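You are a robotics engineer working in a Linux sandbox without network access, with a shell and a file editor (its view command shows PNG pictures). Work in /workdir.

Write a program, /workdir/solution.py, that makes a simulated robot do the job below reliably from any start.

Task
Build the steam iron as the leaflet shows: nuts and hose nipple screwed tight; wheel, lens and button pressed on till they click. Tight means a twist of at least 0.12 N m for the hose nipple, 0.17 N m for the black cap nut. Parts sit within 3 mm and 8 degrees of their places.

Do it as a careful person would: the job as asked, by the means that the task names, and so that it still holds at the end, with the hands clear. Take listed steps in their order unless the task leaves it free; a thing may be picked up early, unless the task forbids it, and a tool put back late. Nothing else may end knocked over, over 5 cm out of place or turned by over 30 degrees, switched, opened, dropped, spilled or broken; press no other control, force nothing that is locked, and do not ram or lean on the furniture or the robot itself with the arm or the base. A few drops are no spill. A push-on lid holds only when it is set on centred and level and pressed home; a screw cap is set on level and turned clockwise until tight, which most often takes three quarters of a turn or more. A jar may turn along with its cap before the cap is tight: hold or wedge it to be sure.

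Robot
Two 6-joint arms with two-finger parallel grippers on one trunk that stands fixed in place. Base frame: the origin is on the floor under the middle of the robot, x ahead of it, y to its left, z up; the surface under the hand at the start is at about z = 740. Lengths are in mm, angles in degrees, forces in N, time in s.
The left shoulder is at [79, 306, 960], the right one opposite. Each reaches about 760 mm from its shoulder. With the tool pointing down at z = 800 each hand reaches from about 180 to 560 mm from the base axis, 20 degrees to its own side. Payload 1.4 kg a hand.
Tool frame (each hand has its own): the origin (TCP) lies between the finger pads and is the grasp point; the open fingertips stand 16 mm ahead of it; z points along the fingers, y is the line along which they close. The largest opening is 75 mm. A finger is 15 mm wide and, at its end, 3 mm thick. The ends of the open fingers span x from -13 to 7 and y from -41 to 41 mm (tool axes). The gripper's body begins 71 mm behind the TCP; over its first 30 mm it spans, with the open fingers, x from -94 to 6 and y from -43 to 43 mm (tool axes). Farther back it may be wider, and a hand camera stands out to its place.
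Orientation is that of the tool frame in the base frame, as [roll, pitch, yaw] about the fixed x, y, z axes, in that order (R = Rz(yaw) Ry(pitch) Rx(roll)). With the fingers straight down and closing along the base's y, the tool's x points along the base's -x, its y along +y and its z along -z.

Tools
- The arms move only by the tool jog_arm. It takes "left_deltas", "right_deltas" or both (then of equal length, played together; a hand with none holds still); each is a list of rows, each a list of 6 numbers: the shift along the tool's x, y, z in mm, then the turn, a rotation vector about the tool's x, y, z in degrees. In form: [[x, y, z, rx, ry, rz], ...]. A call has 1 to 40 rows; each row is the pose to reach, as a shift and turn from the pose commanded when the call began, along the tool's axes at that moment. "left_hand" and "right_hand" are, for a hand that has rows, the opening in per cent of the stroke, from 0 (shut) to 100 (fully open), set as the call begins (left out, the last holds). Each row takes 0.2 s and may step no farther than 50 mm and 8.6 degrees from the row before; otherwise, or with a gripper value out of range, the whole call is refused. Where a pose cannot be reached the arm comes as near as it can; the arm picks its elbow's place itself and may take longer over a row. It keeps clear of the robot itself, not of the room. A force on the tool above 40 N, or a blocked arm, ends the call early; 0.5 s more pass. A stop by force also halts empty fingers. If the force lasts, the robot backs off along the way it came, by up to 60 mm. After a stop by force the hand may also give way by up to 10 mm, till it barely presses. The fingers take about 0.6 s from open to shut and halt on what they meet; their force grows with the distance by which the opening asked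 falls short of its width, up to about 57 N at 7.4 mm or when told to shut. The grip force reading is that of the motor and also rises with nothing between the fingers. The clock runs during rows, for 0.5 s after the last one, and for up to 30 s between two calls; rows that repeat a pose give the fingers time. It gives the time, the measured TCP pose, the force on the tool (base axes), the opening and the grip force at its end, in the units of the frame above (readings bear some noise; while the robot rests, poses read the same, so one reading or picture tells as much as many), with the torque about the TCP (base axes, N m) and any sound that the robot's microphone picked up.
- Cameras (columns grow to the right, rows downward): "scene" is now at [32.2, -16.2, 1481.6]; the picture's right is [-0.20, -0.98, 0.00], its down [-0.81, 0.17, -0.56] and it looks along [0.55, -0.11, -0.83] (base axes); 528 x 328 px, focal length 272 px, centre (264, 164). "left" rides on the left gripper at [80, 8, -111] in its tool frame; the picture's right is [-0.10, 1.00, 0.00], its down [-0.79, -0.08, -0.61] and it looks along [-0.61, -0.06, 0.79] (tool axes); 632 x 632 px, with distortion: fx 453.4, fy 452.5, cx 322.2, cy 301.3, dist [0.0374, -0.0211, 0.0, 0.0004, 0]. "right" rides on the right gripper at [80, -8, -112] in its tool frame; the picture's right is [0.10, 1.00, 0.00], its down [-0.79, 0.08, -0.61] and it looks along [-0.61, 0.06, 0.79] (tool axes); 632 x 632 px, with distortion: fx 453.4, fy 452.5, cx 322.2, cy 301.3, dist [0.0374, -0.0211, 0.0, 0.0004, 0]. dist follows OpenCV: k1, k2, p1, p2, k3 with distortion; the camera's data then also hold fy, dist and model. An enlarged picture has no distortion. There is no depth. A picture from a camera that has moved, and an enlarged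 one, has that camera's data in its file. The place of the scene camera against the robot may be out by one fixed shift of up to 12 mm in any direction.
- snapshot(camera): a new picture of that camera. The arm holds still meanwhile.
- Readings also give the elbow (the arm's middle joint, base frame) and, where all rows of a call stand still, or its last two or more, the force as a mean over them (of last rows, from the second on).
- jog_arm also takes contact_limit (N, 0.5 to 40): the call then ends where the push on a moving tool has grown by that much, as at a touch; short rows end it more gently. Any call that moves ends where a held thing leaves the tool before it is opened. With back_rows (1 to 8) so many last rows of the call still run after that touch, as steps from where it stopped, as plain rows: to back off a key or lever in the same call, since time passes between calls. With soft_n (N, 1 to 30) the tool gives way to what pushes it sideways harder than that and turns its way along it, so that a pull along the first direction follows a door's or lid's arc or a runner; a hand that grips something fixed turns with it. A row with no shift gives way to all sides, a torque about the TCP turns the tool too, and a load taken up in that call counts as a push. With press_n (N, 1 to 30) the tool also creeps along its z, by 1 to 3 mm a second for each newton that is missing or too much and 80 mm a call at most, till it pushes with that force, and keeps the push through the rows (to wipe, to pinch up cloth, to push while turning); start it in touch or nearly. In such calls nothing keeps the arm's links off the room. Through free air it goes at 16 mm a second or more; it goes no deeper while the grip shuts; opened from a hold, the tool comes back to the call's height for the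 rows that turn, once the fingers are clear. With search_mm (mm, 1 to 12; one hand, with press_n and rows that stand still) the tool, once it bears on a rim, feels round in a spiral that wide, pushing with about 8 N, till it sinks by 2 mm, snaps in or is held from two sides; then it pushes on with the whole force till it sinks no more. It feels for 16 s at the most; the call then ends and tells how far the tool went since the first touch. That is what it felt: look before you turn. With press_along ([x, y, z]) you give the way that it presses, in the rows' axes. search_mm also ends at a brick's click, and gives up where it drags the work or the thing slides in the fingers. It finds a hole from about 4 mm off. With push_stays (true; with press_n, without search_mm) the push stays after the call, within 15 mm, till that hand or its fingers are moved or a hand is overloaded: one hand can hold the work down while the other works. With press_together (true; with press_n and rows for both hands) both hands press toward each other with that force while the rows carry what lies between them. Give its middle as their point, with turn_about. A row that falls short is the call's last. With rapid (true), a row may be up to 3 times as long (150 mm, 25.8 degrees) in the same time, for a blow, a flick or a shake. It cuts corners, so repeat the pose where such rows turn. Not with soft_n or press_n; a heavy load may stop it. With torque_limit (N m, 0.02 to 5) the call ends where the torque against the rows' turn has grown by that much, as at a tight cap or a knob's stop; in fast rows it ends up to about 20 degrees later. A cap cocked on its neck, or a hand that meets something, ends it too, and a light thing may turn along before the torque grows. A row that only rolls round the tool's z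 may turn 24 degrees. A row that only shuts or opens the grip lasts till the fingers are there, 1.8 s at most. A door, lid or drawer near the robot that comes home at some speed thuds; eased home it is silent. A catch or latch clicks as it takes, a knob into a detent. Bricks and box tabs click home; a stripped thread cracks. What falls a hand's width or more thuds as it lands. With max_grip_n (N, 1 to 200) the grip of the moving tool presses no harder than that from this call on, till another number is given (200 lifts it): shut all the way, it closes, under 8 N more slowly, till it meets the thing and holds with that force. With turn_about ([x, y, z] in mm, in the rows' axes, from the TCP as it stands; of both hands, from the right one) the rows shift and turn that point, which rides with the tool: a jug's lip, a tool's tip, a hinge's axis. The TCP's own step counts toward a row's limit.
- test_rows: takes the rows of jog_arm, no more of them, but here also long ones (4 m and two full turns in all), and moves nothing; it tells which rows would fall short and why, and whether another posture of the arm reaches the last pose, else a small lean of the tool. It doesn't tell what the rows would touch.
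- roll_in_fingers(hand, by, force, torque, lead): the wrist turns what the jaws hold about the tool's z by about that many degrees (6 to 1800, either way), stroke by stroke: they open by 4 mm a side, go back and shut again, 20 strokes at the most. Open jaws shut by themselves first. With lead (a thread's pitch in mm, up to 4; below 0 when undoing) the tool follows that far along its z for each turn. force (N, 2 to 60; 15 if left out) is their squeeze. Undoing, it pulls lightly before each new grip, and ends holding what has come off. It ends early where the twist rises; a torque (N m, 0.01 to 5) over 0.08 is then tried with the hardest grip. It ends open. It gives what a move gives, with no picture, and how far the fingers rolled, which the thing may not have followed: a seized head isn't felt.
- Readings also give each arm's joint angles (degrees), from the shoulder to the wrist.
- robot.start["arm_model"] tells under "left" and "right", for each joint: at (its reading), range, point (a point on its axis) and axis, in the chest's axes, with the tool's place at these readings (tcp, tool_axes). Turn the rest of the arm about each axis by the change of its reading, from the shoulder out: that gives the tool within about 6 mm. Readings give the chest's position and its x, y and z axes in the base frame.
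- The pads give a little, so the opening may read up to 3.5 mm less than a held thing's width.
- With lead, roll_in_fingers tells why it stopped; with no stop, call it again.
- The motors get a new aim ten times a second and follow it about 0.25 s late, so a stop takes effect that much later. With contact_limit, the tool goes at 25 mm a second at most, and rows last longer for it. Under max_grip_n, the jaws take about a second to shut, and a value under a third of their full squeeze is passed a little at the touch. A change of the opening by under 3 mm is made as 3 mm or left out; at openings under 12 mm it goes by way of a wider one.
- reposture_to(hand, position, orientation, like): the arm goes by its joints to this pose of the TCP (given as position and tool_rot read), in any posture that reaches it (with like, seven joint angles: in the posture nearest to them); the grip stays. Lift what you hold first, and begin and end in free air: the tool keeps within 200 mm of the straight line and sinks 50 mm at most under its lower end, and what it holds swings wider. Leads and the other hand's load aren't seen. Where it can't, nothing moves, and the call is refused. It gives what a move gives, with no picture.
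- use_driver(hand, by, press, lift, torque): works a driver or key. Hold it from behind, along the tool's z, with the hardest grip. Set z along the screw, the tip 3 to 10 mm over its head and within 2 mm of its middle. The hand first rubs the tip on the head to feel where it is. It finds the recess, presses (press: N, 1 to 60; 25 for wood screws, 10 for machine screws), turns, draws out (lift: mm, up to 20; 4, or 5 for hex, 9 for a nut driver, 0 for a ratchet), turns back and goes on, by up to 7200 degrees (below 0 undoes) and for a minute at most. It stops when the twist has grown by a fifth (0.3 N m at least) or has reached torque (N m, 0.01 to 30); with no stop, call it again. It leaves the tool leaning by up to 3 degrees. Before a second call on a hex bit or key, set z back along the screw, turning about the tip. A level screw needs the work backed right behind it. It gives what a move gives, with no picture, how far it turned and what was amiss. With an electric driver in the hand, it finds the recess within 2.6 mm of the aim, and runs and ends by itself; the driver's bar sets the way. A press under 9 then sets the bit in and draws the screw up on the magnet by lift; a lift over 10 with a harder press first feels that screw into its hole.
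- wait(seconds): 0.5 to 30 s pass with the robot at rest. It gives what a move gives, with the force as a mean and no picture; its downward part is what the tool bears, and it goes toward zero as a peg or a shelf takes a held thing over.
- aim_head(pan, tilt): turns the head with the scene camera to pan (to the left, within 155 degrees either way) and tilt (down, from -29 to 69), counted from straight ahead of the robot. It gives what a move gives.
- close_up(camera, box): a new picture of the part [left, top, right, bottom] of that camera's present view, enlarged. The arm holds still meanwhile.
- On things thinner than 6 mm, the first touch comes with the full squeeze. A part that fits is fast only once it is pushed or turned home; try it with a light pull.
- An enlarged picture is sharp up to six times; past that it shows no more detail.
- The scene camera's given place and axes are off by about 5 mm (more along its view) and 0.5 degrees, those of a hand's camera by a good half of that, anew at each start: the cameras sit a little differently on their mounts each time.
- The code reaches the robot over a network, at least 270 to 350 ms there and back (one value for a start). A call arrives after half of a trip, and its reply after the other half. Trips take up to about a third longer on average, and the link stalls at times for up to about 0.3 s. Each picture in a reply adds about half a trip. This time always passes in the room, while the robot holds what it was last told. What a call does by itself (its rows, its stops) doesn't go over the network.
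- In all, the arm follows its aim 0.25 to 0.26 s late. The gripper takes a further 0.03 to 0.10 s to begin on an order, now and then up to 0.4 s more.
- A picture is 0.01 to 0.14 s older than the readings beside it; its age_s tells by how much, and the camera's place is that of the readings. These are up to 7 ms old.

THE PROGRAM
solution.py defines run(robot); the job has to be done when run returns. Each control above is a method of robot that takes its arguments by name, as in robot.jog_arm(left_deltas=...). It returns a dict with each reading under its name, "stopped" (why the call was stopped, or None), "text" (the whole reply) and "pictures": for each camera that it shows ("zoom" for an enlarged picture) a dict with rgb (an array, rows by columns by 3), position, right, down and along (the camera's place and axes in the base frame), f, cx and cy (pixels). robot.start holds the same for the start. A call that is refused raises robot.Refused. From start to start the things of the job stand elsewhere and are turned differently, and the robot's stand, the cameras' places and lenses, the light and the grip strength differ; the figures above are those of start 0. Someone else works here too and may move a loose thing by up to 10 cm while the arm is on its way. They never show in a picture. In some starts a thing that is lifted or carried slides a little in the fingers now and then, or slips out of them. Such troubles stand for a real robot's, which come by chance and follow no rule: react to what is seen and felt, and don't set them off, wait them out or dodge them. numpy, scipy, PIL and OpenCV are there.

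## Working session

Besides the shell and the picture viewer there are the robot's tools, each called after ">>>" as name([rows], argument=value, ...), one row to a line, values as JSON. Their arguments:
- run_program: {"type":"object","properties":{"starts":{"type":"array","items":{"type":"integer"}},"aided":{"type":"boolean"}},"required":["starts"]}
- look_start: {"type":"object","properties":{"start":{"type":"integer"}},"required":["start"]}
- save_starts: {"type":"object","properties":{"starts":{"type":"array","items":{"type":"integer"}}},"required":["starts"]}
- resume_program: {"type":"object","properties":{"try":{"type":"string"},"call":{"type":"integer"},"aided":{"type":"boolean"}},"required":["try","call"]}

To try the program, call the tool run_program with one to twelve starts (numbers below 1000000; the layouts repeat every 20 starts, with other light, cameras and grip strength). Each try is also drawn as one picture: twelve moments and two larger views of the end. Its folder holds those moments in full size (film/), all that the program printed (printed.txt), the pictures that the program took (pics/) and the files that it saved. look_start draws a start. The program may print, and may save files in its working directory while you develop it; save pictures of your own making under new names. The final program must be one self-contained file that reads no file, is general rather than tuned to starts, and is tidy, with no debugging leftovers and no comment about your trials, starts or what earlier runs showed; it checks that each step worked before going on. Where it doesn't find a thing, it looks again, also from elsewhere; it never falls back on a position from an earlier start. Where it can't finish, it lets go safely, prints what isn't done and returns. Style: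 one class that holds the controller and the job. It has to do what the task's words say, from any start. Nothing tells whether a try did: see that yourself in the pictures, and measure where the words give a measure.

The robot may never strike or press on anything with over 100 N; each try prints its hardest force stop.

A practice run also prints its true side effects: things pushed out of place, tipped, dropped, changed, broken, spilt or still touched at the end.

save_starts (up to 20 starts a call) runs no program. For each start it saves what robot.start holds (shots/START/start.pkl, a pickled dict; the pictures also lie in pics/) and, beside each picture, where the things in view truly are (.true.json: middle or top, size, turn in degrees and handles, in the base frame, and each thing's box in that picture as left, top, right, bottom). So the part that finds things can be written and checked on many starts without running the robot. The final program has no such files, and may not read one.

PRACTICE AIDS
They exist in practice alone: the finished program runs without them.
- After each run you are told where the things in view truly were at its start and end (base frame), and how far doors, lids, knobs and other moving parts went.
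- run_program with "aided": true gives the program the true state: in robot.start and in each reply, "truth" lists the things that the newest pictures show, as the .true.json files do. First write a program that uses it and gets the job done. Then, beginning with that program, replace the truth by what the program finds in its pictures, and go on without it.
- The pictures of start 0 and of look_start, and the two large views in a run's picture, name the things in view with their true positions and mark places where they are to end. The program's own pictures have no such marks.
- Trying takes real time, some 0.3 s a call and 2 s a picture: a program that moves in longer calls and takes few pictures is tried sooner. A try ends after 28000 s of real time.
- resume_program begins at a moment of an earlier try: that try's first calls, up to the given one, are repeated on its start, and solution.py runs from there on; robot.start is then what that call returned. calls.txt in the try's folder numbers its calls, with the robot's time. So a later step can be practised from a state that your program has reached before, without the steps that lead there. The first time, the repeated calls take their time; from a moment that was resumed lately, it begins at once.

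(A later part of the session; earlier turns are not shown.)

```bash
cd /workdir && cat src/b_shapes.py src/c_vision.py
```

```text
# ----------------------------------------------------------------------------- shapes

def line_samples(a, b):
    count = max(int(np.linalg.norm(b - a) / 0.7 + 0.37), 1)
    return a + np.outer((np.arange(count) + 0.5) / count, b - a), np.tile(unit(b - a), (count, 1))


def make_shape(points=(), directions=(), cones=(), hulls=()):
    """Edge samples, cone pieces (for contours), convex solids (for hiding and clearance) and points on their edges."""
    solids, skin = [], [np.zeros((0, 3))]
    for corners in hulls:
        hull = ConvexHull(corners)
        planes = np.unique(hull.equations.round(5), axis=0)
        centre = (np.min(corners, 0) + np.max(corners, 0)) / 2
        solids.append((planes[:, :3], planes[:, 3], centre, np.linalg.norm(corners - centre, axis=1).max()))
        for face, others, plane in zip(hull.simplices, hull.neighbors, hull.equations):
            for k in np.flatnonzero(hull.equations[others, :3] @ plane[:3] < 0.999):
                a, b = corners[np.delete(face, k)]
                skin.append(np.linspace(a, b, int(np.linalg.norm(b - a) / 4) + 2))
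    skin = np.vstack(skin)
    return {'points': np.reshape(points, (-1, 3)), 'directions': np.reshape(directions, (-1, 3)), 'cones': list(cones),
            'solids': solids, 'skin': skin[np.unique(np.round(skin / 3), axis=0, return_index=True)[1]], 'margin': 0.6}


def join(*shapes, margin=0.6):
    joined = {key: np.vstack([s[key] for s in shapes]) for key in ('points', 'directions', 'skin')}
    return dict(joined, margin=margin, **{key: [x for s in shapes for x in s[key]] for key in ('cones', 'solids')})


def wire(corners, closed=False):
    corners = np.asarray(corners, float)
    ends = np.roll(corners, -1, 0) if closed else corners[1:]
    lines = [line_samples(a, b) for a, b in zip(corners, ends)]
    return make_shape(*(np.vstack([line[k] for line in lines]) for k in (0, 1)))


def circle(r, z, count, x=0.0, y=0.0):
    angle = np.arange(count) * 2 * np.pi / count
    return np.c_[x + r * np.cos(angle), y + r * np.sin(angle), np.full(count, z)]


def ring(r, z, x=0.0, y=0.0):
    count = 24 + 12 * int(r / 1.9 + 0.37)
    return make_shape(circle(r, z, count, x, y), np.cross(UP, circle(1, 0, count)))


def lathe(profile, x=0.0, y=0.0, creases=None):
    """A turned piece from its (radius, height) profile; creases picks the corners that show as rings."""
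    rings = [ring(*profile[k], x, y) for k in (range(len(profile)) if creases is None else creases)]
    walls = [(a, b) for a, b in zip(profile, profile[1:]) if b[1] - a[1] > 0.3]
    return join(*rings, make_shape(cones=[(pose((x, y, 0)), a, b) for a, b in walls],
                                   hulls=[np.vstack([circle(*a, 20, x, y), circle(*b, 20, x, y)]) for a, b in walls]))


def rod(a, b, r):
    a, b = np.asarray(a, float), np.asarray(b, float)
    axis, length = unit(b - a), np.linalg.norm(b - a)
    T = pose(a, np.c_[UP, np.cross(axis, UP), axis])
    return make_shape(cones=[(T, (r, 0), (r, length))],
                      hulls=[apply(T, np.vstack([circle(r, 0, 12), circle(r, length, 12)]))])


def raised(outline, z):
    return np.c_[outline, np.full(len(outline), z)]


def mirrored(half):
    """A closed outline from its half with y >= 0."""
    return np.array(list(half) + [(x, -y) for x, y in half[::-1] if y > 0], float)


def slab(outline, z0, z1, foot=True, uprights=()):
    top, bottom = raised(outline, z1), raised(outline, z0)
    return join(wire(top, True), *([wire(bottom, True)] if foot else []),
                *(wire([bottom[k], top[k]]) for k in uprights), make_shape(hulls=[np.vstack([top, bottom])]))


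def block(x0, x1, half, z0, z1, foot=True):
    return slab(mirrored([(x0, half), (x1, half)]), z0, z1, foot, range(4))


def bar(x0, x1, half, height, radius):
    """A box with rounded edges, of which only the contours show."""
    low, high = np.array([x0, -half, 0]) + radius, np.array([x1, half, height]) - radius
    corners = np.array([(x, y, z) for z in (low[2], high[2])
                        for x, y in ((low[0], low[1]), (high[0], low[1]), (high[0], high[1]), (low[0], high[1]))])
    rods = [rod(corners[k], corners[k // 4 * 4 + (k + 1) % 4], radius) for k in range(8)]
    uprights = [lathe([(radius, low[2]), (radius, high[2])], x, y, ()) for x, y, _ in corners[:4]]
    ball = radius * unit(np.array([(x, y, z) for x in (-1, 0, 1) for y in (-1, 0, 1) for z in (-1, 0, 1)], float))
    return make_shape(cones=join(*rods, *uprights)['cones'], hulls=[(corners[:, None] + ball).reshape(-1, 3)])


# ----------------------------------------------------------------------------- fitting shapes to pictures

def world_pose(frames, name):
    """frames maps a name to (parent, pose in the parent); the base frame is None."""
    if name is None:
        return np.eye(4)
    parent, T = frames[name]
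    return world_pose(frames, parent) @ T


def lineage(frames, name):
    return [] if name is None else [name] + lineage(frames, frames[name][0])


def make_view(picture, frame):
    """An undistorted picture with its colour gradients; frame names its camera."""
    f, centre = np.array([picture['f'], picture.get('fy', picture['f'])]), np.array([picture['cx'], picture['cy']]) - 0.5
    image = np.asarray(picture['rgb'], np.float32)
    if 'dist' in picture:
        lens = np.array([[f[0], 0, centre[0]], [0, f[1], centre[1]], [0, 0, 1]])
        maps = cv2.initUndistortRectifyMap(lens, np.asarray(picture['dist'], float), None, lens, image.shape[1::-1], cv2.CV_32FC2)
        image = sample(image, maps[0])
    image = cv2.GaussianBlur(image, (0, 0), 1.0)
    gx, gy = (cv2.Sobel(image, cv2.CV_32F, dx, 1 - dx, scale=1 / 8) for dx in (1, 0))
    noise = float(np.median(np.sqrt((gx * gx).sum(2))))
    return {'frame': frame, 'image': image, 'gx': gx, 'gy': gy, 'floor': max(3.0 * noise, 0.8), 'f': f, 'centre': centre}


def project(view, camera, points):
    local = (np.asarray(points, float) - camera[:3, 3]) @ camera[:3, :3]
    return view['centre'] + view['f'] * local[..., :2] / np.maximum(local[..., 2:], 1e-3), local


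def sample(image, uv):
    return cv2.remap(image, uv[..., 0].astype(np.float32), uv[..., 1].astype(np.float32), cv2.INTER_LINEAR,
                     borderMode=cv2.BORDER_REPLICATE)


def outline_of(shape, eye):
    """Points and directions of a shape's creases and of its contours as seen from eye."""
    points, directions = [shape['points']], [shape['directions']]
    for T, (r0, z0), (r1, z1) in shape['cones']:
        e = (eye - T[:3, 3]) @ T[:3, :3]
        cosine = (r0 + (r1 - r0) / (z1 - z0) * (e[2] - z0)) / max(np.hypot(e[0], e[1]), 1e-6)
        if abs(cosine) < 1:
            for angle in np.arctan2(e[1], e[0]) + np.array([-1, 1]) * np.arccos(cosine):
                c, s = np.cos(angle), np.sin(angle)
                p, d = line_samples(*apply(T, [(r0 * c, r0 * s, z0), (r1 * c, r1 * s, z1)]))
                points.append(p)
                directions.append(d)
    return np.vstack(points), np.vstack(directions)


def blocked(shape, eye, points, margin):
    """Which points lie behind one of the shape's convex solids, these grown by margin."""
    hidden = np.zeros(len(points), bool)
    rays = points - eye
    for normals, offsets, centre, radius in shape['solids']:
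        along = np.clip(rays @ (centre - eye) / (rays * rays).sum(1), 0, 1)
        near = np.flatnonzero(~hidden & (np.linalg.norm(eye + along[:, None] * rays - centre, axis=1) < radius + margin))
        if len(near) and (normals @ eye + offsets).max() > margin:
            slope = rays[near] @ normals.T
            t = (margin - offsets - normals @ eye) / np.where(np.abs(slope) < 1e-9, 1e-9, slope)
            hidden[near] = np.where(slope < 0, t, 0).max(1).clip(0) < np.where(slope >= 0, t, 1).min(1).clip(None, 1)
    return hidden


def hidden_points(frames, shapes, eye, points, own=None):
    """Which world points the bodies hide from eye; what may shift against own hides a little more."""
    hidden = np.zeros(len(points), bool)
    for name, shape in shapes.items():
        back = inverse(world_pose(frames, name))
        together = own is not None and lineage(frames, name)[-1] == lineage(frames, own)[-1]
        margin = -0.15 if together else shape['margin']
        hidden[~hidden] = blocked(shape, apply(back, eye), apply(back, points[~hidden]), margin)
    return hidden


def model_edges(frames, shapes, view, name, spacing=5.0):
    """The visible edge samples of a body, thinned out: their points and directions in its own frame."""
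    camera, T = world_pose(frames, view['frame']), world_pose(frames, name)
    points, directions = outline_of(shapes[name], apply(inverse(T), camera[:3, 3]))
    uv, local = project(view, camera, apply(T, points))
    height, width = view['image'].shape[:2]
    keep = np.flatnonzero((local[:, 2] > 20) & (uv > 4).all(1) & (uv < [width - 5, height - 5]).all(1))
    keep = keep[~hidden_points(frames, shapes, camera[:3, 3], apply(T, points[keep]), name)]
    step = project(view, camera, apply(T, points[keep] + 0.1 * directions[keep]))[0] - uv[keep]
    travelled = np.cumsum(np.minimum(np.linalg.norm(np.diff(uv[keep], axis=0, prepend=0), axis=1), spacing))
    first = np.diff(travelled // spacing, prepend=-1) > 0
    keep = keep[first & (np.linalg.norm(step, axis=1) * local[keep, 2] > 0.03 * view['f'][0])]
    return points[keep], directions[keep]


def edge_geometry(frames, view, name, points, directions):
    """Pixels, pixel normals, world points and the pixel shift along the normal for each mm that a point moves."""
    camera, T = world_pose(frames, view['frame']), world_pose(frames, name)
    world = apply(T, points)
    uv, local = project(view, camera, world)
    tangent = unit(project(view, camera, apply(T, points + 0.1 * directions))[0] - uv)
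    normal = np.c_[-tangent[:, 1], tangent[:, 0]]
    scaled = normal * view['f'] / local[:, 2:]
    lever = np.c_[scaled, -(scaled * local[:, :2]).sum(1) / local[:, 2]] @ camera[:3, :3].T
    return uv, normal, world, lever


def edge_candidates(view, uv, normal, reach):
    """Offsets along each normal at which the picture has an edge of that direction, and how clear it is (0 to 1)."""
    steps = np.arange(-reach - 1.0, reach + 2.0)
    tangent = np.c_[normal[:, 1], -normal[:, 0]]
    line = uv[:, None] + steps[None, :, None] * normal[:, None]
    gx, gy = (sum(sample(view[g], line + k * tangent[:, None]) for k in (-1.5, 0, 1.5)) / 3 for g in ('gx', 'gy'))
    across, along = (np.linalg.norm(gx * v[:, None, None, 0] + gy * v[:, None, None, 1], axis=2)
                     for v in (normal, tangent))
    before, here, after = across[:, :-2], across[:, 1:-1], across[:, 2:]
    peak = (here > before) & (here >= after) & (here > view['floor']) & (along[:, 1:-1] < 0.5 * here)
    offsets = steps[1:-1] + np.where(peak, 0.5 * (before - after) / np.minimum(before - 2 * here + after, -1e-6), 0)
    return offsets, peak * (here - view['floor']) / (here + 2.0 * view['floor'])


def edge_maps(view):
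    """Half-size maps of how clear an edge is, for eight directions of its normal."""
    if 'maps' not in view:
        gx, gy = (cv2.resize(view[g], None, fx=0.5, fy=0.5, interpolation=cv2.INTER_AREA) for g in ('gx', 'gy'))
        xx, xy, yy = (gx * gx).sum(2), (gx * gy).sum(2), (gy * gy).sum(2)
        strength = np.sqrt(xx + yy)
        clear = np.clip(strength - 0.7 * view['floor'], 0, None) / (strength + 2.0 * view['floor'])
        direction = np.arctan2(2 * xy, xx - yy)
        maps = [clear * np.clip(np.cos(direction - k * np.pi / 4), 0, 1) ** 4 for k in range(8)]
        view['maps'] = [cv2.GaussianBlur(m, (0, 0), 0.8) - 0.7 * cv2.GaussianBlur(m, (0, 0), 4.0) for m in maps]
    return view['maps']


def best_shift(view, uv, normal, reach, spins=(0.0,)):
    """The shift and spin in the picture that lays the samples best on edges; gives the score and the pixels moved so."""
    r = int(reach / 2) + 1
    pad = 2 * r + 60
    maps = [np.pad(m, pad) for m in edge_maps(view)]
    stride = len(uv) // 400 + 1
    middle, best = uv.mean(0), (-np.inf, uv)
    distance = np.hypot(*np.mgrid[-r:r + 1, -r:r + 1]) / r
    for spin in spins:
        moved = middle + (uv - middle) @ turn(2, spin)[:2, :2].T
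        bins = np.round((np.arctan2(normal[:, 1], normal[:, 0]) + spin) * 8 / np.pi).astype(int) % 8
        score = np.zeros((2 * r + 1, 2 * r + 1), np.float32)
        for k, (u, v) in zip(bins[::stride], np.round((moved[::stride] - 0.5) / 2).astype(int) + pad):
            score += maps[k][v - r:v + r + 1, u - r:u + r + 1]
        score *= (1 - 0.2 * distance ** 2) / len(bins[::stride])
        v, u = np.unravel_index(score.argmax(), score.shape)
        if score[v, u] > best[0]:
            best = (score[v, u], moved + 2.0 * np.array([u - r, v - r]))
    return best


def edge_jacobian(frames, free, view, name, world, lever):
    """How the samples move along their normals with the twists of the free frames."""
    J = np.zeros((len(world), 6 * len(free)))
    for k, frame in enumerate(free):
        sign = (frame in lineage(frames, name)) - (frame in lineage(frames, view['frame']))
        if sign:
            T = world_pose(frames, frame)
            J[:, 6 * k:6 * k + 6] = sign * np.c_[lever @ T[:3, :3], np.cross(world - T[:3, 3], lever) @ T[:3, :3]]
    return J


def spread(*sizes):
    """A covariance from three spreads in mm and three in degrees."""
    return np.diag(np.r_[sizes[:3], np.radians(sizes[3:])] ** 2 + 1e-10)


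# The widths within which an edge counts, in pixels and in mm, narrowing from round to round.
ROUNDS = ((6.0, 0.8), (3.5, 0.5), (2.0, 0.2), (1.2, 0.08))


def fit(frames, shapes, sights, free, searches=()):
    """Moves the free frames so that the bodies' edges lie on those of the pictures.

    sights lists (view, body); free maps a frame to the covariance of its present pose, in its own axes;
    searches lists (view, bodies) that are first matched as a whole, one after the other, as far as they are unsure.
    Gives the new frames, the share and number of samples on an edge for each sight, and the new covariances.
    """
    start, frames = frames, dict(frames)
    prior = block_diag(*(np.linalg.inv(doubt) for doubt in free.values()))
    state, doubt = np.zeros(len(prior)), np.linalg.inv(prior)

    def solve(rows):
        H, g = prior, -prior @ state
        for J, target, weight in rows:
            H = H + J.T @ (J * weight[:, None])
            g = g + J.T @ (target * weight)
        return np.linalg.solve(H, g), np.linalg.inv(H)

    def advance(step):
        state[:] += step
        for k, frame in enumerate(free):
            frames[frame] = (start[frame][0], start[frame][1] @ twist_pose(state[6 * k:6 * k + 6]))

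    def linearise(view, name, edges):
        uv, normal, world, lever = edge_geometry(frames, view, name, *edges)
        return uv, normal, edge_jacobian(frames, free, view, name, world, lever), np.linalg.norm(lever, axis=1)

    goals = {}
    for view, names in searches:
        seen = [(name, model_edges(frames, shapes, view, name)) for name in names]
        if sum(len(edges[0]) for _, edges in seen) <= 12:
            continue
        uv, normal, J, _ = map(np.concatenate, zip(*(linearise(view, name, edges) for name, edges in seen)))
        arm = uv - uv.mean(0)
        plane = np.c_[normal, arm[:, 0] * normal[:, 1] - arm[:, 1] * normal[:, 0]]
        moves = np.linalg.solve(plane.T @ plane + np.diag([1, 1, 1e4]), plane.T @ J)
        unsure = 3 * np.sqrt(np.diag(moves @ doubt @ moves.T))
        spins = np.arange(-6, 7) / np.linalg.norm(arm, axis=1).max() * 4
        score, moved = best_shift(view, uv, normal, np.clip(unsure[:2].max(), 8, 130), spins[np.abs(spins) <= unsure[2]])
        if score < 0.05:
            continue
        for (name, edges), goal in zip(seen, np.split(moved, np.cumsum([len(edges[0]) for _, edges in seen]))):
            goals[id(view), name] = (view, name, edges, goal, min(20 / len(uv), 0.5) / (1 if len(names) == 1 else 10))
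        for _ in range(2):
            rows = []
            for seen_in, name, edges, goal, weight in goals.values():
                uv, normal, J, scale = linearise(seen_in, name, edges)
                rows.append((J, ((goal - uv) * normal).sum(1), weight / (9 + scale ** 2)))
            step, doubt = solve(rows)
            advance(step)

    for pixels, mm in ROUNDS:
        seen = [model_edges(frames, shapes, view, name) for view, name in sights]
        for _ in range(4):
            found = []
            for (view, name), edges in zip(sights, seen):
                uv, normal, J, scale = linearise(view, name, edges)
                width = np.hypot(pixels, mm * scale)
                candidates = edge_candidates(view, uv, normal, int(2.5 * width.max()) + 2) if len(uv) else (J, J)
                found.append((J, *candidates, width, scale))
            step = np.zeros(len(state))
            for _ in range(3):
                rows, support = [], []
                for J, offsets, clarity, width, scale in found:
                    match = clarity * np.exp(-0.5 * ((offsets - (J @ step)[:, None]) / width[:, None]) ** 2)
                    total = match.sum(1)
                    share = total / (total + 0.12)
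                    target = (match * offsets).sum(1) / np.maximum(total, 1e-9)
                    rows.append((J, target, share / (0.4 * width ** 2 + (0.2 * scale) ** 2)))
                    support.append((float(share.mean()) if len(share) else 0.0, len(share)))
                step, doubt = solve(rows)
            advance(step)
            if all(np.abs(J @ step / width).max(initial=0) < 0.3 for J, _, _, width, _ in found):
                break
    return frames, support, {frame: doubt[6 * k:6 * k + 6, 6 * k:6 * k + 6] for k, frame in enumerate(free)}
```

```bash
cd /workdir && cat src/d_gripper.py src/e_parts.py src/f_survey.py
```

```text
# ----------------------------------------------------------------------------- the gripper (tool frame)

def finger_outline(width):
    """The contours of both fingers as their own camera sees them."""
    fingers = []
    for s in (1, -1):
        outer = [(6.5, s * (width / 2 + y), z) for y, z in ((22.2, -48), (14.7, -30), (7.2, -12), (5.1, 0), (2.5, 14.5))]
        inner = [(x, s * width / 2, z) for x, z in ((6.5, 14.5), (-4.5, 15.5), (-14, 6), (-22, -5), (-30, -18), (-39, -32))]
        fingers.append(wire(outer + inner))
    return join(*fingers)


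def cuboid(xs, ys, zs):
    return np.array([(x, y, z) for x in xs for y in ys for z in zs], float)


@functools.lru_cache(None)
def gripper_shape(width):
    """The solids of fingers, carriage, body, wrist and camera."""
    sections = ((15.5, -5, 2.5), (0, -18, 5.2), (-12, -26, 7.3), (-50, -56, 23), (-66, -94, 23))
    hulls = [np.vstack([cuboid((x, 6.5), (s * width / 2, s * (width / 2 + y)), (z,)) for z, x, y in pair])
             for s in (1, -1) for pair in zip(sections, sections[1:])]
    hulls += [cuboid((-94, 6.5), (-width / 2 - 10, width / 2 + 10), (-63, -75)), cuboid((-94, 6.5), (-44, 44), (-71, -101)),
              np.vstack([circle(35, z, 10, -HAND[0]) for z in (-101, -270)]),
              cuboid((-15, 85), (-15, 15), (-114, -140)), cuboid((67, 108), (-23, 23), (-100, -142))]
    return dict(make_shape(hulls=hulls), skin=np.vstack(hulls), margin=1.0)


# ----------------------------------------------------------------------------- the parts
# Each part stands on z = 0. The long ones have their origin between the studs and x towards the heel.

TABLE, TRAY_FLOOR, TRAY_RIM = 740.0, 744.0, 756.0
STUD_X, STUD_TOP = 47.5, 140.7
SOLE_TOP, PAD_TOP, PLATE_TOP, STRIP_TOP, POST_TOP, HANDLE_TOP = 12.9, 21.5, 29.3, 58.2, 103.2, 125.2
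FUSE_X, LENS_X, BUTTON_X, STUB = -25.9, -70.4, -74.3, (66.6, 34.8)


def hull_outline(nose, corner, heel, half_widths):
    return mirrored([(nose, 0)] + list(zip((-100, -80, -60, -40, -20, 0, 20, 45, 70, corner, heel), half_widths)))


def stud_holes(r, z):
    return join(ring(r, z, -STUD_X), ring(r, z, STUD_X))


def soleplate_shape():
    outline = hull_outline(-115.7, 87.6, 91.4, (12.8, 26.5, 37.3, 45.5, 50.9, 54.0, 54.9, 54.5, 53.5, 52.0, 48.1))
    pad = mirrored([(-40.5 - 21.3 * np.cos(a), 21.3 * np.sin(a)) for a in np.linspace(0, np.pi / 2, 5)] + [(57.9, 21.3)])
    stud = [(2.9, PAD_TOP), (2.9, 119.1), (2.9, STUD_TOP - 0.9), (2.0, STUD_TOP)]
    return join(slab(outline, 1.1, SOLE_TOP), slab(pad, SOLE_TOP, PAD_TOP, False),
                *(lathe(stud, x, creases=(0, 1, 3)) for x in (-STUD_X, STUD_X)))


def element_shape():
    tube = [(60, 28, 4)] + [(-42 - 28 * np.sin(a), 28 * np.cos(a), 4) for a in np.linspace(0, np.pi, 9)] + [(60, -28, 4)]
    return join(*(rod(a, b, 4.1) for a, b in zip(tube, tube[1:])), block(60, 76, 33.3, 0, 19.2),
                *(lathe([(2.9, 19.2), (2.9, 22)], 68, y) for y in (-22.3, 22.3)))


def cover_shape():
    outline = hull_outline(-111.0, 84.9, 88.7, (9.3, 23.0, 33.6, 42.5, 48.0, 51.1, 52.1, 51.6, 50.7, 49.4, 45.6))
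    label = raised([(7.5, -42.9), (67.4, -42.9), (67.4, -27.1), (7.5, -27.1)], 35.5)
    return join(slab(outline, 0, 35.5, False), block(-79.2, 77.3, 18.85, 35.5, 45.3), wire(label, True),
                stud_holes(3.8, 45.3), ring(5.85, 45.3), lathe([(4, 45.3), (4, 50.2), (2.9, 51.4)], LENS_X),
                lathe([(7.7, 35.5), (7.7, 45.8), (3.85, 45.8), (3.85, 53.5), (3, 54.6)], *STUB, creases=(0, 1, 2, 4)))


SHAPES = {
    'soleplate': soleplate_shape(),
    'element': element_shape(),
    'plate': join(block(-57.35, 57.35, 25.85, 0.3, 7.8), stud_holes(3.5, 7.8), ring(6.5, 7.8, FUSE_X), ring(12.95, 7.8)),
    'cover': cover_shape(),
    'handle': join(bar(-85.4, 67.3, 13.9, 22, 4.6), stud_holes(3.5, 22), lathe([(4, 22), (4, 27), (3.1, 28)], BUTTON_X)),
    'fuse': lathe([(5.9, 0.6), (5.9, 4), (5.7, 4), (5.7, 16.8), (5.9, 16.8), (5.9, 19.7), (5, 20.9)], creases=(0, 1, 4, 5, 6)),
    'thermostat': lathe([(12.45, 0), (12.45, 5.5), (12.45, 18.6), (11.6, 19.4), (4.5, 19.4), (4.5, 36.8), (3, 36.8),
                         (3, 44), (2, 45)], creases=(0, 1, 2, 4, 5, 8)),
    'spacer': join(lathe([(8, 0), (8, 15.5)]), ring(3.5, 14.8)),
    'wheel': join(lathe([(15.5, 0), (15.5, 12.3), (14.7, 13.7)]), ring(9.85, 14)),
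    'lens': lathe([(7, 0), (7, 10.8), (5, 12.9)]),
    'nipple': join(lathe([(10.1, 0), (10.1, 12), (5.15, 12), (5.15, 21), (6.2, 22), (6.2, 26.9), (4.6, 28.6)],
                         creases=(0, 1, 2, 4, 5, 6)), ring(2.1, 28.6)),
    'post': join(lathe([(8.45, 0), (8.45, 45)]), ring(3.5, 44.5)),
    'washer': join(lathe([(9.3, 0), (9.3, 2.6)]), ring(3.5, 2.6)),
    'nut': lathe([(11.2, 0), (11.2, 15.6), (8.5, 18.2)]),
    'button': lathe([(7.7, 0), (7.7, 11), (5.75, 13)]),
}


# ----------------------------------------------------------------------------- finding the parts from above

MAP_X, MAP_Y = (150.0, 900.0), (-720.0, 720.0)
LONG = ('soleplate', 'cover', 'plate', 'handle', 'element')

# Ranges of log(red / green), log(blue / green) and log brightness, counted from those of the bench.
COLOURS = {
    'table': ((-0.06, 0.06), (-0.06, 0.08), (-1.0, 0.5)),
    'tray': ((-0.15, 0.06), (0.25, 0.6), (-0.7, 0.6)),
    'steel': ((0.14, 0.28), (0.03, 0.18), (-0.4, 0.9)),
    'white': ((0.12, 0.32), (-0.02, 0.17), (0.5, 2.0)),
    'dark': ((0.12, 0.3), (0.05, 0.24), (-3.0, -0.3)),
    'black': ((-0.08, 0.26), (0.08, 0.45), (-3.0, -0.8)),
    'red': ((1.05, 3.0), (-0.4, 0.5), (-1.5, 0.6)),
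    'brown': ((0.55, 1.0), (-0.16, 0.12), (-1.0, 0.2)),
    'copper': ((0.52, 0.8), (-0.4, -0.12), (-0.6, 0.7)),
    'cork': ((0.4, 0.54), (-0.42, -0.22), (-0.3, 0.7)),
    'yellow': ((0.3, 0.6), (-3.5, -1.1), (-0.35, 0.8)),
    'brass': ((0.15, 0.75), (-3.0, -0.5), (-2.0, -0.4)),
    'green': ((-0.8, -0.3), (-0.5, -0.12), (-1.3, 0.3)),
}


def spots(xs, ys, z):
    return cuboid(xs, ys, (z,))


def halo(r, height):
    """Points beside a round part that is seen from the side of -x."""
    points = circle(r + 3.5, 0, 12)
    points[points[:, 0] > 1, 2] = height
    return np.vstack([points, spots((0,), (-r - 3.5, r + 3.5), height / 2)])


def hull_halo(z):
    return raised(hull_outline(-127, 96, 101, (23, 36, 47, 55, 60, 63, 64, 64, 63, 61, 25)), z)


# Where each part shows which colour; the first colour is the one that is sought.
SWATCHES = {
    'soleplate': {'steel': np.vstack([spots((-25, 0, 25, 50, 80), (-44, 44), 13), spots((-102, -90, 83), (0,), 13),
                                      spots((-70,), (-26, 26), 13)]), 'ground': hull_halo(6)},
    'cover': {'dark': spots((-60, -25, 20, 35, 60, 72), (-14, 14), 45), 'ground': hull_halo(20),
              'steel': np.vstack([spots((-45, -20), (-32, 32), 35), spots((5, 25, 45), (40,), 35), spots((-97, -90), (0,), 35)])},
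    'plate': {'dark': np.vstack([spots((-53, -26, 0, 26, 53), (-21, 21), 8), spots((20, 26, 32), (0,), 8)]),
              'ground': np.vstack([spots((-50, 0, 50), (-33, 33), 4), spots((-64, 64), (-20, 20), 4), spots((0, FUSE_X), (0,), 6)])},
    'handle': {'cork': spots((-81, -60, -30, 0, 30, 62), (-8, 8), 22),
               'ground': np.vstack([spots((-70, -10, 50), (-24, 24), 11), spots((-96, 78), (-8, 8), 11)])},
    'element': {'copper': np.vstack([spots((-40, -10, 20, 45), (-28, 28), 6), spots((-62,), (-19, 19), 6), [(-70, 0, 6)]]),
                'white': spots((68,), (-29, -10, 10, 29), 19), 'ground': spots((-30, 0, 30), (-40, -15, 15, 40), 2)},
    'thermostat': {'green': np.array([(-12, 0, 12), (-9, 8, 12), (-9, -8, 12), (-8, 0, 19), (0, 9, 19), (0, -9, 19)]),
                   'ground': halo(12.5, 19)},
    'wheel': {'steel': circle(6, 14, 6), 'dark': circle(12.5, 14, 8), 'ground': halo(15.5, 13)},
    'post': {'black': cuboid((-7,), (-4, 4), (6, 18, 30, 39)), 'dark': circle(6, 45, 6), 'ground': halo(8.5, 45)},
    'nut': {'dark': np.vstack([circle(7, 18, 6), [(0, 0, 18)]]), 'black': spots((-10,), (-4, 4), 7), 'ground': halo(11.2, 16)},
    'nipple': {'brass': np.vstack([circle(7.5, 12, 6), [(-10, 0, 6), (-5, 0, 18)]]), 'ground': halo(10.2, 29)},
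    'spacer': {'white': circle(5.8, 15.5, 8), 'ground': halo(8, 15.5)},
    'lens': {'yellow': circle(3.5, 13, 6), 'ground': halo(7, 12)},
    'button': {'red': circle(4, 13, 6), 'ground': halo(7.7, 12)},
    'fuse': {'brown': cuboid((-5.3,), (-2, 2), (8, 12)), 'steel': circle(2, 21, 4), 'ground': halo(6, 21)},
    'washer': {'steel': circle(6.5, 2.6, 10), 'ground': circle(14, 0, 12)},
}


def camera_pose(picture):
    u, _, v = np.linalg.svd(np.c_[picture['right'], picture['down'], picture['along']])
    return pose(picture['position'], u @ v)


def map_points(rows, columns, z=TRAY_FLOOR):
    return np.stack(np.broadcast_arrays(MAP_X[1] - rows, MAP_Y[1] - columns, z), -1)


def table_map(pictures):
    """Joins head pictures to one that looks straight down, a pixel to a mm at the trays' floor, and gives its camera."""
    eye = camera_pose(pictures[0])[:3, 3]
    floor = map_points(*np.mgrid[:MAP_X[1] - MAP_X[0], :MAP_Y[1] - MAP_Y[0]])
    total, weights = np.zeros(floor.shape, np.float32), np.full(floor.shape[:2], 1e-6, np.float32)
    for picture in pictures:
        local = apply(inverse(camera_pose(picture)), floor)
        uv = local[..., :2] / local[..., 2:] * picture['f'] + [picture['cx'] - 0.5, picture['cy'] - 0.5]
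        weight = np.minimum(uv, picture['rgb'].shape[1::-1] - uv - 1).min(2).clip(0, 30)
        total += weight[..., None] * sample(np.asarray(picture['rgb'], np.float32), uv)
        weights += weight
    return ({'rgb': total / weights[..., None], 'f': eye[2] - TRAY_FLOOR, 'cx': MAP_Y[1] - eye[1] + 0.5,
             'cy': MAP_X[1] - eye[0] + 0.5}, pose(eye, np.array([[0, -1, 0], [-1, 0, 0], [0, 0, -1.0]])))


def colour_maps(image):
    """How well each pixel fits each colour, from 0 to 1."""
    logs = np.log(image + 4)
    tone = np.dstack([logs[..., 0] - logs[..., 1], logs[..., 2] - logs[..., 1], logs.mean(2)])
    tone -= np.median(tone[(tone[..., 0] < -0.1) & (tone[..., 1] < tone[..., 0] + 0.33) & (tone[..., 2] > 3)], 0)

    def match(ranges):
        miss = [np.maximum(np.maximum(low - tone[..., k], tone[..., k] - high), 0) / soft
                for k, ((low, high), soft) in enumerate(zip(ranges, (0.04, 0.05, 0.12)))]
        return np.exp(-sum(m * m for m in miss))

    def smooth(values):
        return cv2.GaussianBlur(cv2.resize(values, None, fx=0.1, fy=0.1, interpolation=cv2.INTER_AREA), (0, 0), 2.5)

    ground = np.maximum(match(COLOURS['table']), match(COLOURS['tray']))
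    tone[..., 2] -= cv2.resize(smooth(ground * (tone[..., 2] - 0.05)) / (smooth(ground) + 0.02), ground.shape[::-1])
    maps = {name: match(ranges) for name, ranges in COLOURS.items()}
    return dict(maps, ground=np.maximum(maps['table'], maps['tray']))


def likely_poses(view, camera, colours, kind, z, allowed, count):
    """The best poses, with their scores, at which a part's swatches lie on their colours."""
    swatches = SWATCHES[kind]
    key, points = next(iter(swatches.items()))
    stride, size = (4, 41) if kind in LONG else (1, 7)
    near = cv2.blur(colours[key] * allowed, (size * (2 if kind == 'element' else 1),) * 2) > 0.08
    rows, columns = (stride * k for k in np.nonzero((near & allowed)[::stride, ::stride]))
    if not len(rows):
        return []
    eye = camera[:3, 3]
    places = eye + (map_points(rows, columns) - eye) * (eye[2] - z - points[0, 2]) / (eye[2] - TRAY_FLOOR)
    places[:, 2] = z
    away = np.arctan2(places[:, 1] - eye[1], places[:, 0] - eye[0])
    yaws = [np.full(len(places), a) for a in np.radians(np.arange(0, 360, 6))] if kind in LONG else [away]
    scores = np.ones((len(yaws), len(places)))
    for score, yaw in zip(scores, yaws):
        for colour, points in swatches.items():
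            keep = np.flatnonzero(score > 0.15)
            turned = np.exp(1j * yaw[keep])[:, None] * (points[:, 0] + 1j * points[:, 1])
            world = places[keep, None] + np.stack(np.broadcast_arrays(turned.real, turned.imag, points[:, 2]), -1)
            uv = project(view, camera, world)[0].round().astype(int).clip(0, np.array(allowed.shape[::-1]) - 1)
            score[keep] *= 0.05 + 0.95 * colours[colour][uv[..., 1], uv[..., 0]].mean(1)
    found = []
    while len(found) < count and scores.max() > 0.15:
        k, i = np.unravel_index(scores.argmax(), scores.shape)
        found.append((scores[k, i], level(places[i], yaws[k][i])))
        alike = np.abs(wrap(np.array(yaws) - yaws[k][i])) < 1.0
        scores[alike & (np.linalg.norm(places - places[i], axis=1) < (40 if kind in LONG else 15))] = 0
    return found


def cover_up(mask, view, camera, T, shape):
    """Clears the pixels that a body takes up."""
    outline = cv2.convexHull(project(view, camera, apply(T, shape['skin']))[0].astype(np.float32))
    cv2.fillConvexPoly(mask, outline.round().astype(np.int32), 0)


def blobs(mask, closing, least):
    """The outlines of the large patches of a mask."""
    mask = cv2.morphologyEx(mask.astype(np.uint8), cv2.MORPH_OPEN, np.ones((3, 3), np.uint8))
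    mask = cv2.morphologyEx(mask, cv2.MORPH_CLOSE, np.ones((closing, closing), np.uint8))
    outlines = cv2.findContours(mask, cv2.RETR_EXTERNAL, cv2.CHAIN_APPROX_NONE)[0]
    return [outline[:, 0] for outline in outlines if cv2.contourArea(outline) > least]


TRAY = make_shape(hulls=[cuboid((s * 152, s * 160), (-133, 133), (0, 16)) for s in (1, -1)]
                  + [cuboid((-160, 160), (s * 125, s * 133), (0, 16)) for s in (1, -1)])
RIB = make_shape(hulls=[cuboid((-12, 12), (-4, 4), (-8, 0))])
LEAFLET = make_shape(hulls=[np.vstack([spots((0, 193), (-215, 215), 0), spots((96,), (-215, 215), 266)])])


def find_trays(colours, eye):
    """The trays' poses, with x along their longer side."""
    poses = []
    for outline in blobs(colours['tray'] > 0.6, 5, 35000):
        corners = map_points(*cv2.boxPoints(cv2.minAreaRect(outline)).T[::-1])
        corners = eye + (corners - eye) * (eye[2] - TRAY_RIM + 4) / (eye[2] - TRAY_FLOOR)
        side = max(corners[1] - corners[0], corners[2] - corners[1], key=np.linalg.norm)
        poses.append(level([*corners.mean(0)[:2], TABLE], np.arctan2(side[1], side[0])))
    return poses


def near_edge(outline):
    """The middle and the direction, away from the robot, of a patch's edge on the robot's side."""
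    lowest = np.zeros(outline[:, 0].max() + 1)
    np.maximum.at(lowest, outline[:, 0], outline[:, 1])
    columns = np.flatnonzero(lowest > np.median(lowest[lowest > 0]) - 45)
    points = map_points(lowest[columns], columns)[:, :2]
    dx, dy, x, y = cv2.fitLine(points.astype(np.float32), cv2.DIST_WELSCH, 0, 0.01, 0.01).ravel()
    middle = np.mean(points[[0, -1], 1])
    return level((x + (middle - y) * dx / dy, middle, TABLE), np.arctan(-dx / dy))
```

```bash
cd /workdir && cat src/g_plan.py src/z_dev.py
```

```text
# ----------------------------------------------------------------------------- the job and the ways to hold its parts

# In the leaflet's order: part, its seat on the soleplate, the height at which its foot meets its guide, how it ends.
STEPS = (
    ('element', (0, 0, SOLE_TOP), PAD_TOP, 'lay'),
    ('plate', (0, 0, PAD_TOP), STUD_TOP, 'slide'),
    ('fuse', (FUSE_X, 0, PAD_TOP), PLATE_TOP, 'lay'),
    ('thermostat', (0, 0, PAD_TOP), PLATE_TOP, 'lay'),
    ('spacer', (-STUD_X, 0, PLATE_TOP), STUD_TOP, 'slide'),
    ('spacer', (STUD_X, 0, PLATE_TOP), STUD_TOP, 'slide'),
    ('cover', (0, 0, SOLE_TOP), STUD_TOP - 33, 'slide'),
    ('wheel', (0, 0, STRIP_TOP + 0.2), PAD_TOP + 45, 'press'),
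    ('lens', (LENS_X, 0, STRIP_TOP), SOLE_TOP + 51.4, 'press'),
    ('nipple', (*STUB, SOLE_TOP + 45.8), SOLE_TOP + 54.6, 'screw'),
    ('post', (-STUD_X, 0, STRIP_TOP), STUD_TOP, 'slide'),
    ('post', (STUD_X, 0, STRIP_TOP), STUD_TOP, 'slide'),
    ('handle', (0, 0, POST_TOP), STUD_TOP, 'slide'),
    ('washer', (-STUD_X, 0, HANDLE_TOP), STUD_TOP, 'slide'),
    ('washer', (STUD_X, 0, HANDLE_TOP), STUD_TOP, 'slide'),
    ('nut', (-STUD_X, 0, HANDLE_TOP + 2.6), STUD_TOP, 'screw'),
    ('nut', (STUD_X, 0, HANDLE_TOP + 2.6), STUD_TOP, 'screw'),
    ('button', (BUTTON_X, 0, HANDLE_TOP), POST_TOP + 28, 'press'),
)

# Where a part is gripped: x, y and the height of the fingertips; the tool's yaws in the part's frame; the width held.
GRIPS = {
    'soleplate': [((x, 0, z), range(0, 360, 15), 5.8) for x in (-STUD_X, STUD_X) for z in (70, 100)],
    'element': [((68, 13, 11), (90,), 16), ((68, -13, 11), (-90,), 16), ((68, 0, 5), (0, 180), 66.6)],
    'plate': [((x, 0, 2), (0, 180), 51.7) for x in (-32, 0, 32)],
    'cover': [((x, 0, 37.5), (0, 180), 37.7) for x in (-25, 0, 25)],
    'handle': [((x, 0, 6), (0, 180), 27.8) for x in (-25, 0, 25)],
    'fuse': [((0, 0, 11), (0,), 11.6)],
    'thermostat': [((0, 0, 26), (0,), 9), ((0, 0, 38), (0,), 6)],
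    'spacer': [((0, 0, 5), (0,), 16)],
    'wheel': [((0, 0, 4), (0,), 31)],
    'lens': [((0, 0, 3), (0,), 14)],
    'nipple': [((0, 0, 2.5), (0,), 20.2)],
    'post': [((0, 0, 20), (0,), 16.9)],
    'washer': [((0, 0, -3), (0,), 18.6)],
    'nut': [((0, 0, 5), (0,), 22.4)],
    'button': [((0, 0, 3), (0,), 15.4)],
}
TILTS = (0, -13, 13, 24, 35, 46, 57)
PAD = np.array([0.0, 0.0, 9.0])
ROBOT = make_shape(hulls=[cuboid((100, 172), (-450, 450), (TABLE, 925))])


def kind_of(name):
    return name.split()[0]


@functools.lru_cache(None)
def holds(kind):
    """The tool poses in a part's frame by which it can be held, with their widths and their costs."""
    found = []
    for (spot, yaws, width), tilt in itertools.product(GRIPS[kind], TILTS):
        for yaw in yaws:
            T = tool_pose((0, 0, 0), np.radians(yaw), np.radians(tilt)) @ pose(-PAD)
            tip = apply(T, gripper_shape(0)['skin'][:8])[:, 2].min()
            off_middle = abs(spot[0]) / 50 if kind in ('plate', 'cover', 'handle') else 0
            if kind == 'soleplate':
                off_middle = 8 * np.cos(np.radians(yaw)) ** 2 + spot[2] / 60
            found.append((pose(np.array(spot) - tip * UP) @ T, width, (tilt / 20) ** 2 + off_middle + (not 8 < width < 60)))
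    return [np.array(column) for column in zip(*found)]


def spins(kind):
    """The turns about its axis that leave a part the same."""
    return np.array([level((0, 0, 0), yaw) for yaw in np.radians([0] if kind in LONG else range(0, 360, 15))])


def solid_world(bodies):
    """Joins (shape, pose) pairs to one shape in their common frame."""
    solids = [(normals @ T[:3, :3].T, offsets - normals @ T[:3, :3].T @ T[:3, 3], apply(T, centre), radius)
              for shape, T in bodies for normals, offsets, centre, radius in shape['solids']]
    return {'skin': np.vstack([apply(T, shape['skin']) for shape, T in bodies]), 'solids': solids}


def distance(solids, points, limit):
    """How far points stay outside of convex solids, up to limit; negative within them."""
    if len(points):
        centres, radii = (np.array([solid[k] for solid in solids]) for k in (2, 3))
        near = cdist(centres, points) < radii[:, None] + limit
        for k in np.flatnonzero(near.any(1)):
            limit = min(limit, (points[near[k]] @ solids[k][0].T + solids[k][1]).max(1).min())
    return limit


def clearance(shape, T, world, limit):
    points, skin = apply(T, shape['skin']), world['skin']
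    skin = skin[((skin > points.min(0) - limit) & (skin < points.max(0) + limit)).all(1)]
    return distance(world['solids'], points, distance(shape['solids'], apply(inverse(T), skin), limit))


def crowding(T, width, world, floor):
    """What it costs to have the gripper this near to other things and its body this near to the floor."""
    shape = gripper_shape(round(width))
    if apply(T, shape['skin'][shape['skin'][:, 2] < -30])[:, 2].min() < floor + 10:
        return np.inf
    room = clearance(shape, T, world, 6.0)
    return np.inf if room < 0.8 else 3 * (1 - room / 6) ** 2


def opening_for(width, room):
    return min(width + 2 * room, 75.0)


@functools.lru_cache(None)
def seatings(index):
    """For a step, by hold and spin: the tool's pose on the soleplate, the cost, and the height of letting go."""
    kind, seat, entry, ending = STEPS[index]
    world = solid_world([(SHAPES['soleplate'], np.eye(4))] + [(SHAPES[step[0]], pose(step[1])) for step in STEPS[:index]])
    grips, widths, _ = holds(kind)
    tools = pose(seat) @ spins(kind) @ grips[:, None]
    costs, drops = np.full(tools.shape[:2], np.inf), np.zeros(tools.shape[:2])
    for k in np.ndindex(costs.shape):
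        for drop in (0, 5, 10, 20, 30, 42) if ending == 'slide' else (0,):
            if drop / 12 < costs[k] and drop <= max(entry - seat[2] - 7, 0):
                cost = drop / 12 + crowding(lifted(tools[k], drop), opening_for(widths[k[0]], 3), world, 0)
                if cost < costs[k]:
                    costs[k], drops[k] = cost, drop
    return tools, costs, drops


def carried_doubt(grip, doubt):
    """A covariance about the pads, in the tool's axes, as one of the part that is held by this grip."""
    R, p = grip[:3, :3], apply(grip, PAD)
    move = np.block([[R, np.cross(p, R.T).T], [np.zeros((3, 3)), R]])
    return move @ doubt @ move.T


# ---- development only
import pickle, time, traceback
np.set_printoptions(precision=2, suppress=True, linewidth=220)


_make_view, _fit = make_view, fit
LAST = {}


def make_view(picture, frame):
    return dict(_make_view(picture, frame), source={k: v for k, v in picture.items() if k != 'rgb'})


def fit(frames, shapes, sights, free, searches=()):
    LAST.update(frames=frames, sights=sights, free=free, searches=searches, time=time.time())
    return _fit(frames, shapes, sights, free, searches)


class Dev(IronBuilder):
    pictures = 0
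    count = 0
    calls = 0

    def __init__(self, robot):
        self.file = open('log.txt', 'w')
        super().__init__(robot)

    def log(self, *words):
        def show(w):
            if isinstance(w, np.ndarray) and w.shape == (6,):
                return str(np.r_[w[:3], np.degrees(w[3:])])
            return '%.2f' % w if isinstance(w, float) else str(w)
        print('%6.1f c%d' % (self.reading['clock'], self.calls), *map(show, words), file=self.file, flush=True)

    def call(self, tool, **arguments):
        reply = super().call(tool, **arguments)
        self.calls += 1
        for picture in reply.get('pictures', {}).values():
            picture['index'] = self.pictures
            self.pictures += 1
        if 'left_position' in reply:
            text = [l for l in reply['text'].split('\n') if not l.startswith(('left_', 'right_', 'clock', 'chest', 'head pan', 'left joints allow', 'right joints allow'))]
            if text and TALK:
                self.log('   text', tool, ' | '.join(text)[:400])
        return reply

    def drive(self, hand, goals, *a, **k):
        reply = super().drive(hand, goals, *a, **k)
        self.log('   drive', hand, len(goals), 'left deg', np.degrees(goals[-1] - self.angles(hand)).round(2).tolist(),
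                 'mm', gap(self.read(hand), forward(hand, goals[-1]))[:3], 'F', list(map(float, self.reading[hand + '_ft_force'])), 'w', self.width(hand))
        return reply

    def note(self, hand, frames, shapes, sights, support):
        self.count += 1
        views = list({id(v): v for v, _ in sights}.values())
        tiles, ids, spent = [], [id(v) for v in views], time.time() - LAST['time']
        pickle.dump(dict(frames=LAST['frames'], free=LAST['free'], hand=hand, width=self.width(hand), names=list(self.shapes), fitted=frames,
                         views=[(v['source'], v['frame']) for v in views], sights=[(ids.index(id(v)), n) for v, n in sights],
                         searches=[(ids.index(id(v)), n) for v, n in LAST['searches'] if id(v) in ids]), open('look%03d.pkl' % self.count, 'wb'))
        for view in views:
            im = np.ascontiguousarray((255 * (view['image'].clip(0, 255) / 255) ** 0.7).astype('u1'))
            for v, name in sights:
                if v is view:
                    edges = model_edges(frames, shapes, view, name)
                    if len(edges[0]):
                        uv, normal, _, _ = edge_geometry(frames, view, name, *edges)
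                        o, c = edge_candidates(view, uv, normal, 3)
                        for (u, w), ok in zip(uv, ((np.abs(o) < 1.5) * c).max(1) > 0.05):
                            cv2.circle(im, (int(u * 16), int(w * 16)), 13, (0, 255, 0) if ok else (255, 0, 255), -1, cv2.LINE_AA, 4)
            tiles.append(np.pad(im, ((0, 632 - im.shape[0]), (0, 0), (0, 0))) if im.shape[0] < 632 else im[:632])
        if tiles:
            cv2.imwrite('look%03d.jpg' % self.count, np.hstack(tiles)[..., ::-1], [1, 85])
        self.log('  look %d' % self.count, '%.1fs' % spent, hand, 'hand moved', gap(self.frames[hand][1], frames[hand][1]),
                 ' '.join('%s%d:%.2f/%d' % (n[:4], [id(x) for x in views].index(id(v)), s, c) for (v, n), (s, c) in zip(sights, support) if c > 8))
        for name in self.carried(hand):
            self.log('     load moved', gap(frames[hand][1] @ self.frames[name][1], world_pose(frames, name)))

    def choose_station(self):
        t = time.time()
        T = super().choose_station()
        now = self.where(IRON)
        self.log('station', now[:2, 3], np.degrees(yaw_of(now)), '->', T[:2, 3], np.degrees(yaw_of(T)), 'edge', self.edge[0, 3], time.time() - t)
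        return T

    def part_for(self, index):
        if index == self.done and getattr(self, 'saved', None) != self.calls:
            self.saved = self.calls
            state = {k: v for k, v in self.__dict__.items() if k not in ('robot', 'file', 'shapes', 'fixtures', 'overview', 'reading')}
            state['names'] = list(self.shapes)
            state['fix'] = [([ROBOT, TRAY, LEAFLET, RIB].index(s) if 0 else [id(x) for x in (ROBOT, TRAY, LEAFLET, RIB)].index(id(s)), T) for s, T in self.fixtures]
            state['over'] = {k: self.overview[k] for k in ('f', 'centre', 'frame')}
            pickle.dump(state, open('state_%02d_c%d.pkl' % (index, self.calls), 'wb'))
            if index >= STOP_AT:
                raise RuntimeError('stop')
        return super().part_for(index)


TALK, STOP_AT = True, 99


def run(robot):
    job = Dev(robot)
    try:
        job.build()
    except Exception as trouble:
        job.log(traceback.format_exc())
        print('FAILED at step', job.done, repr(trouble)[:150])
```

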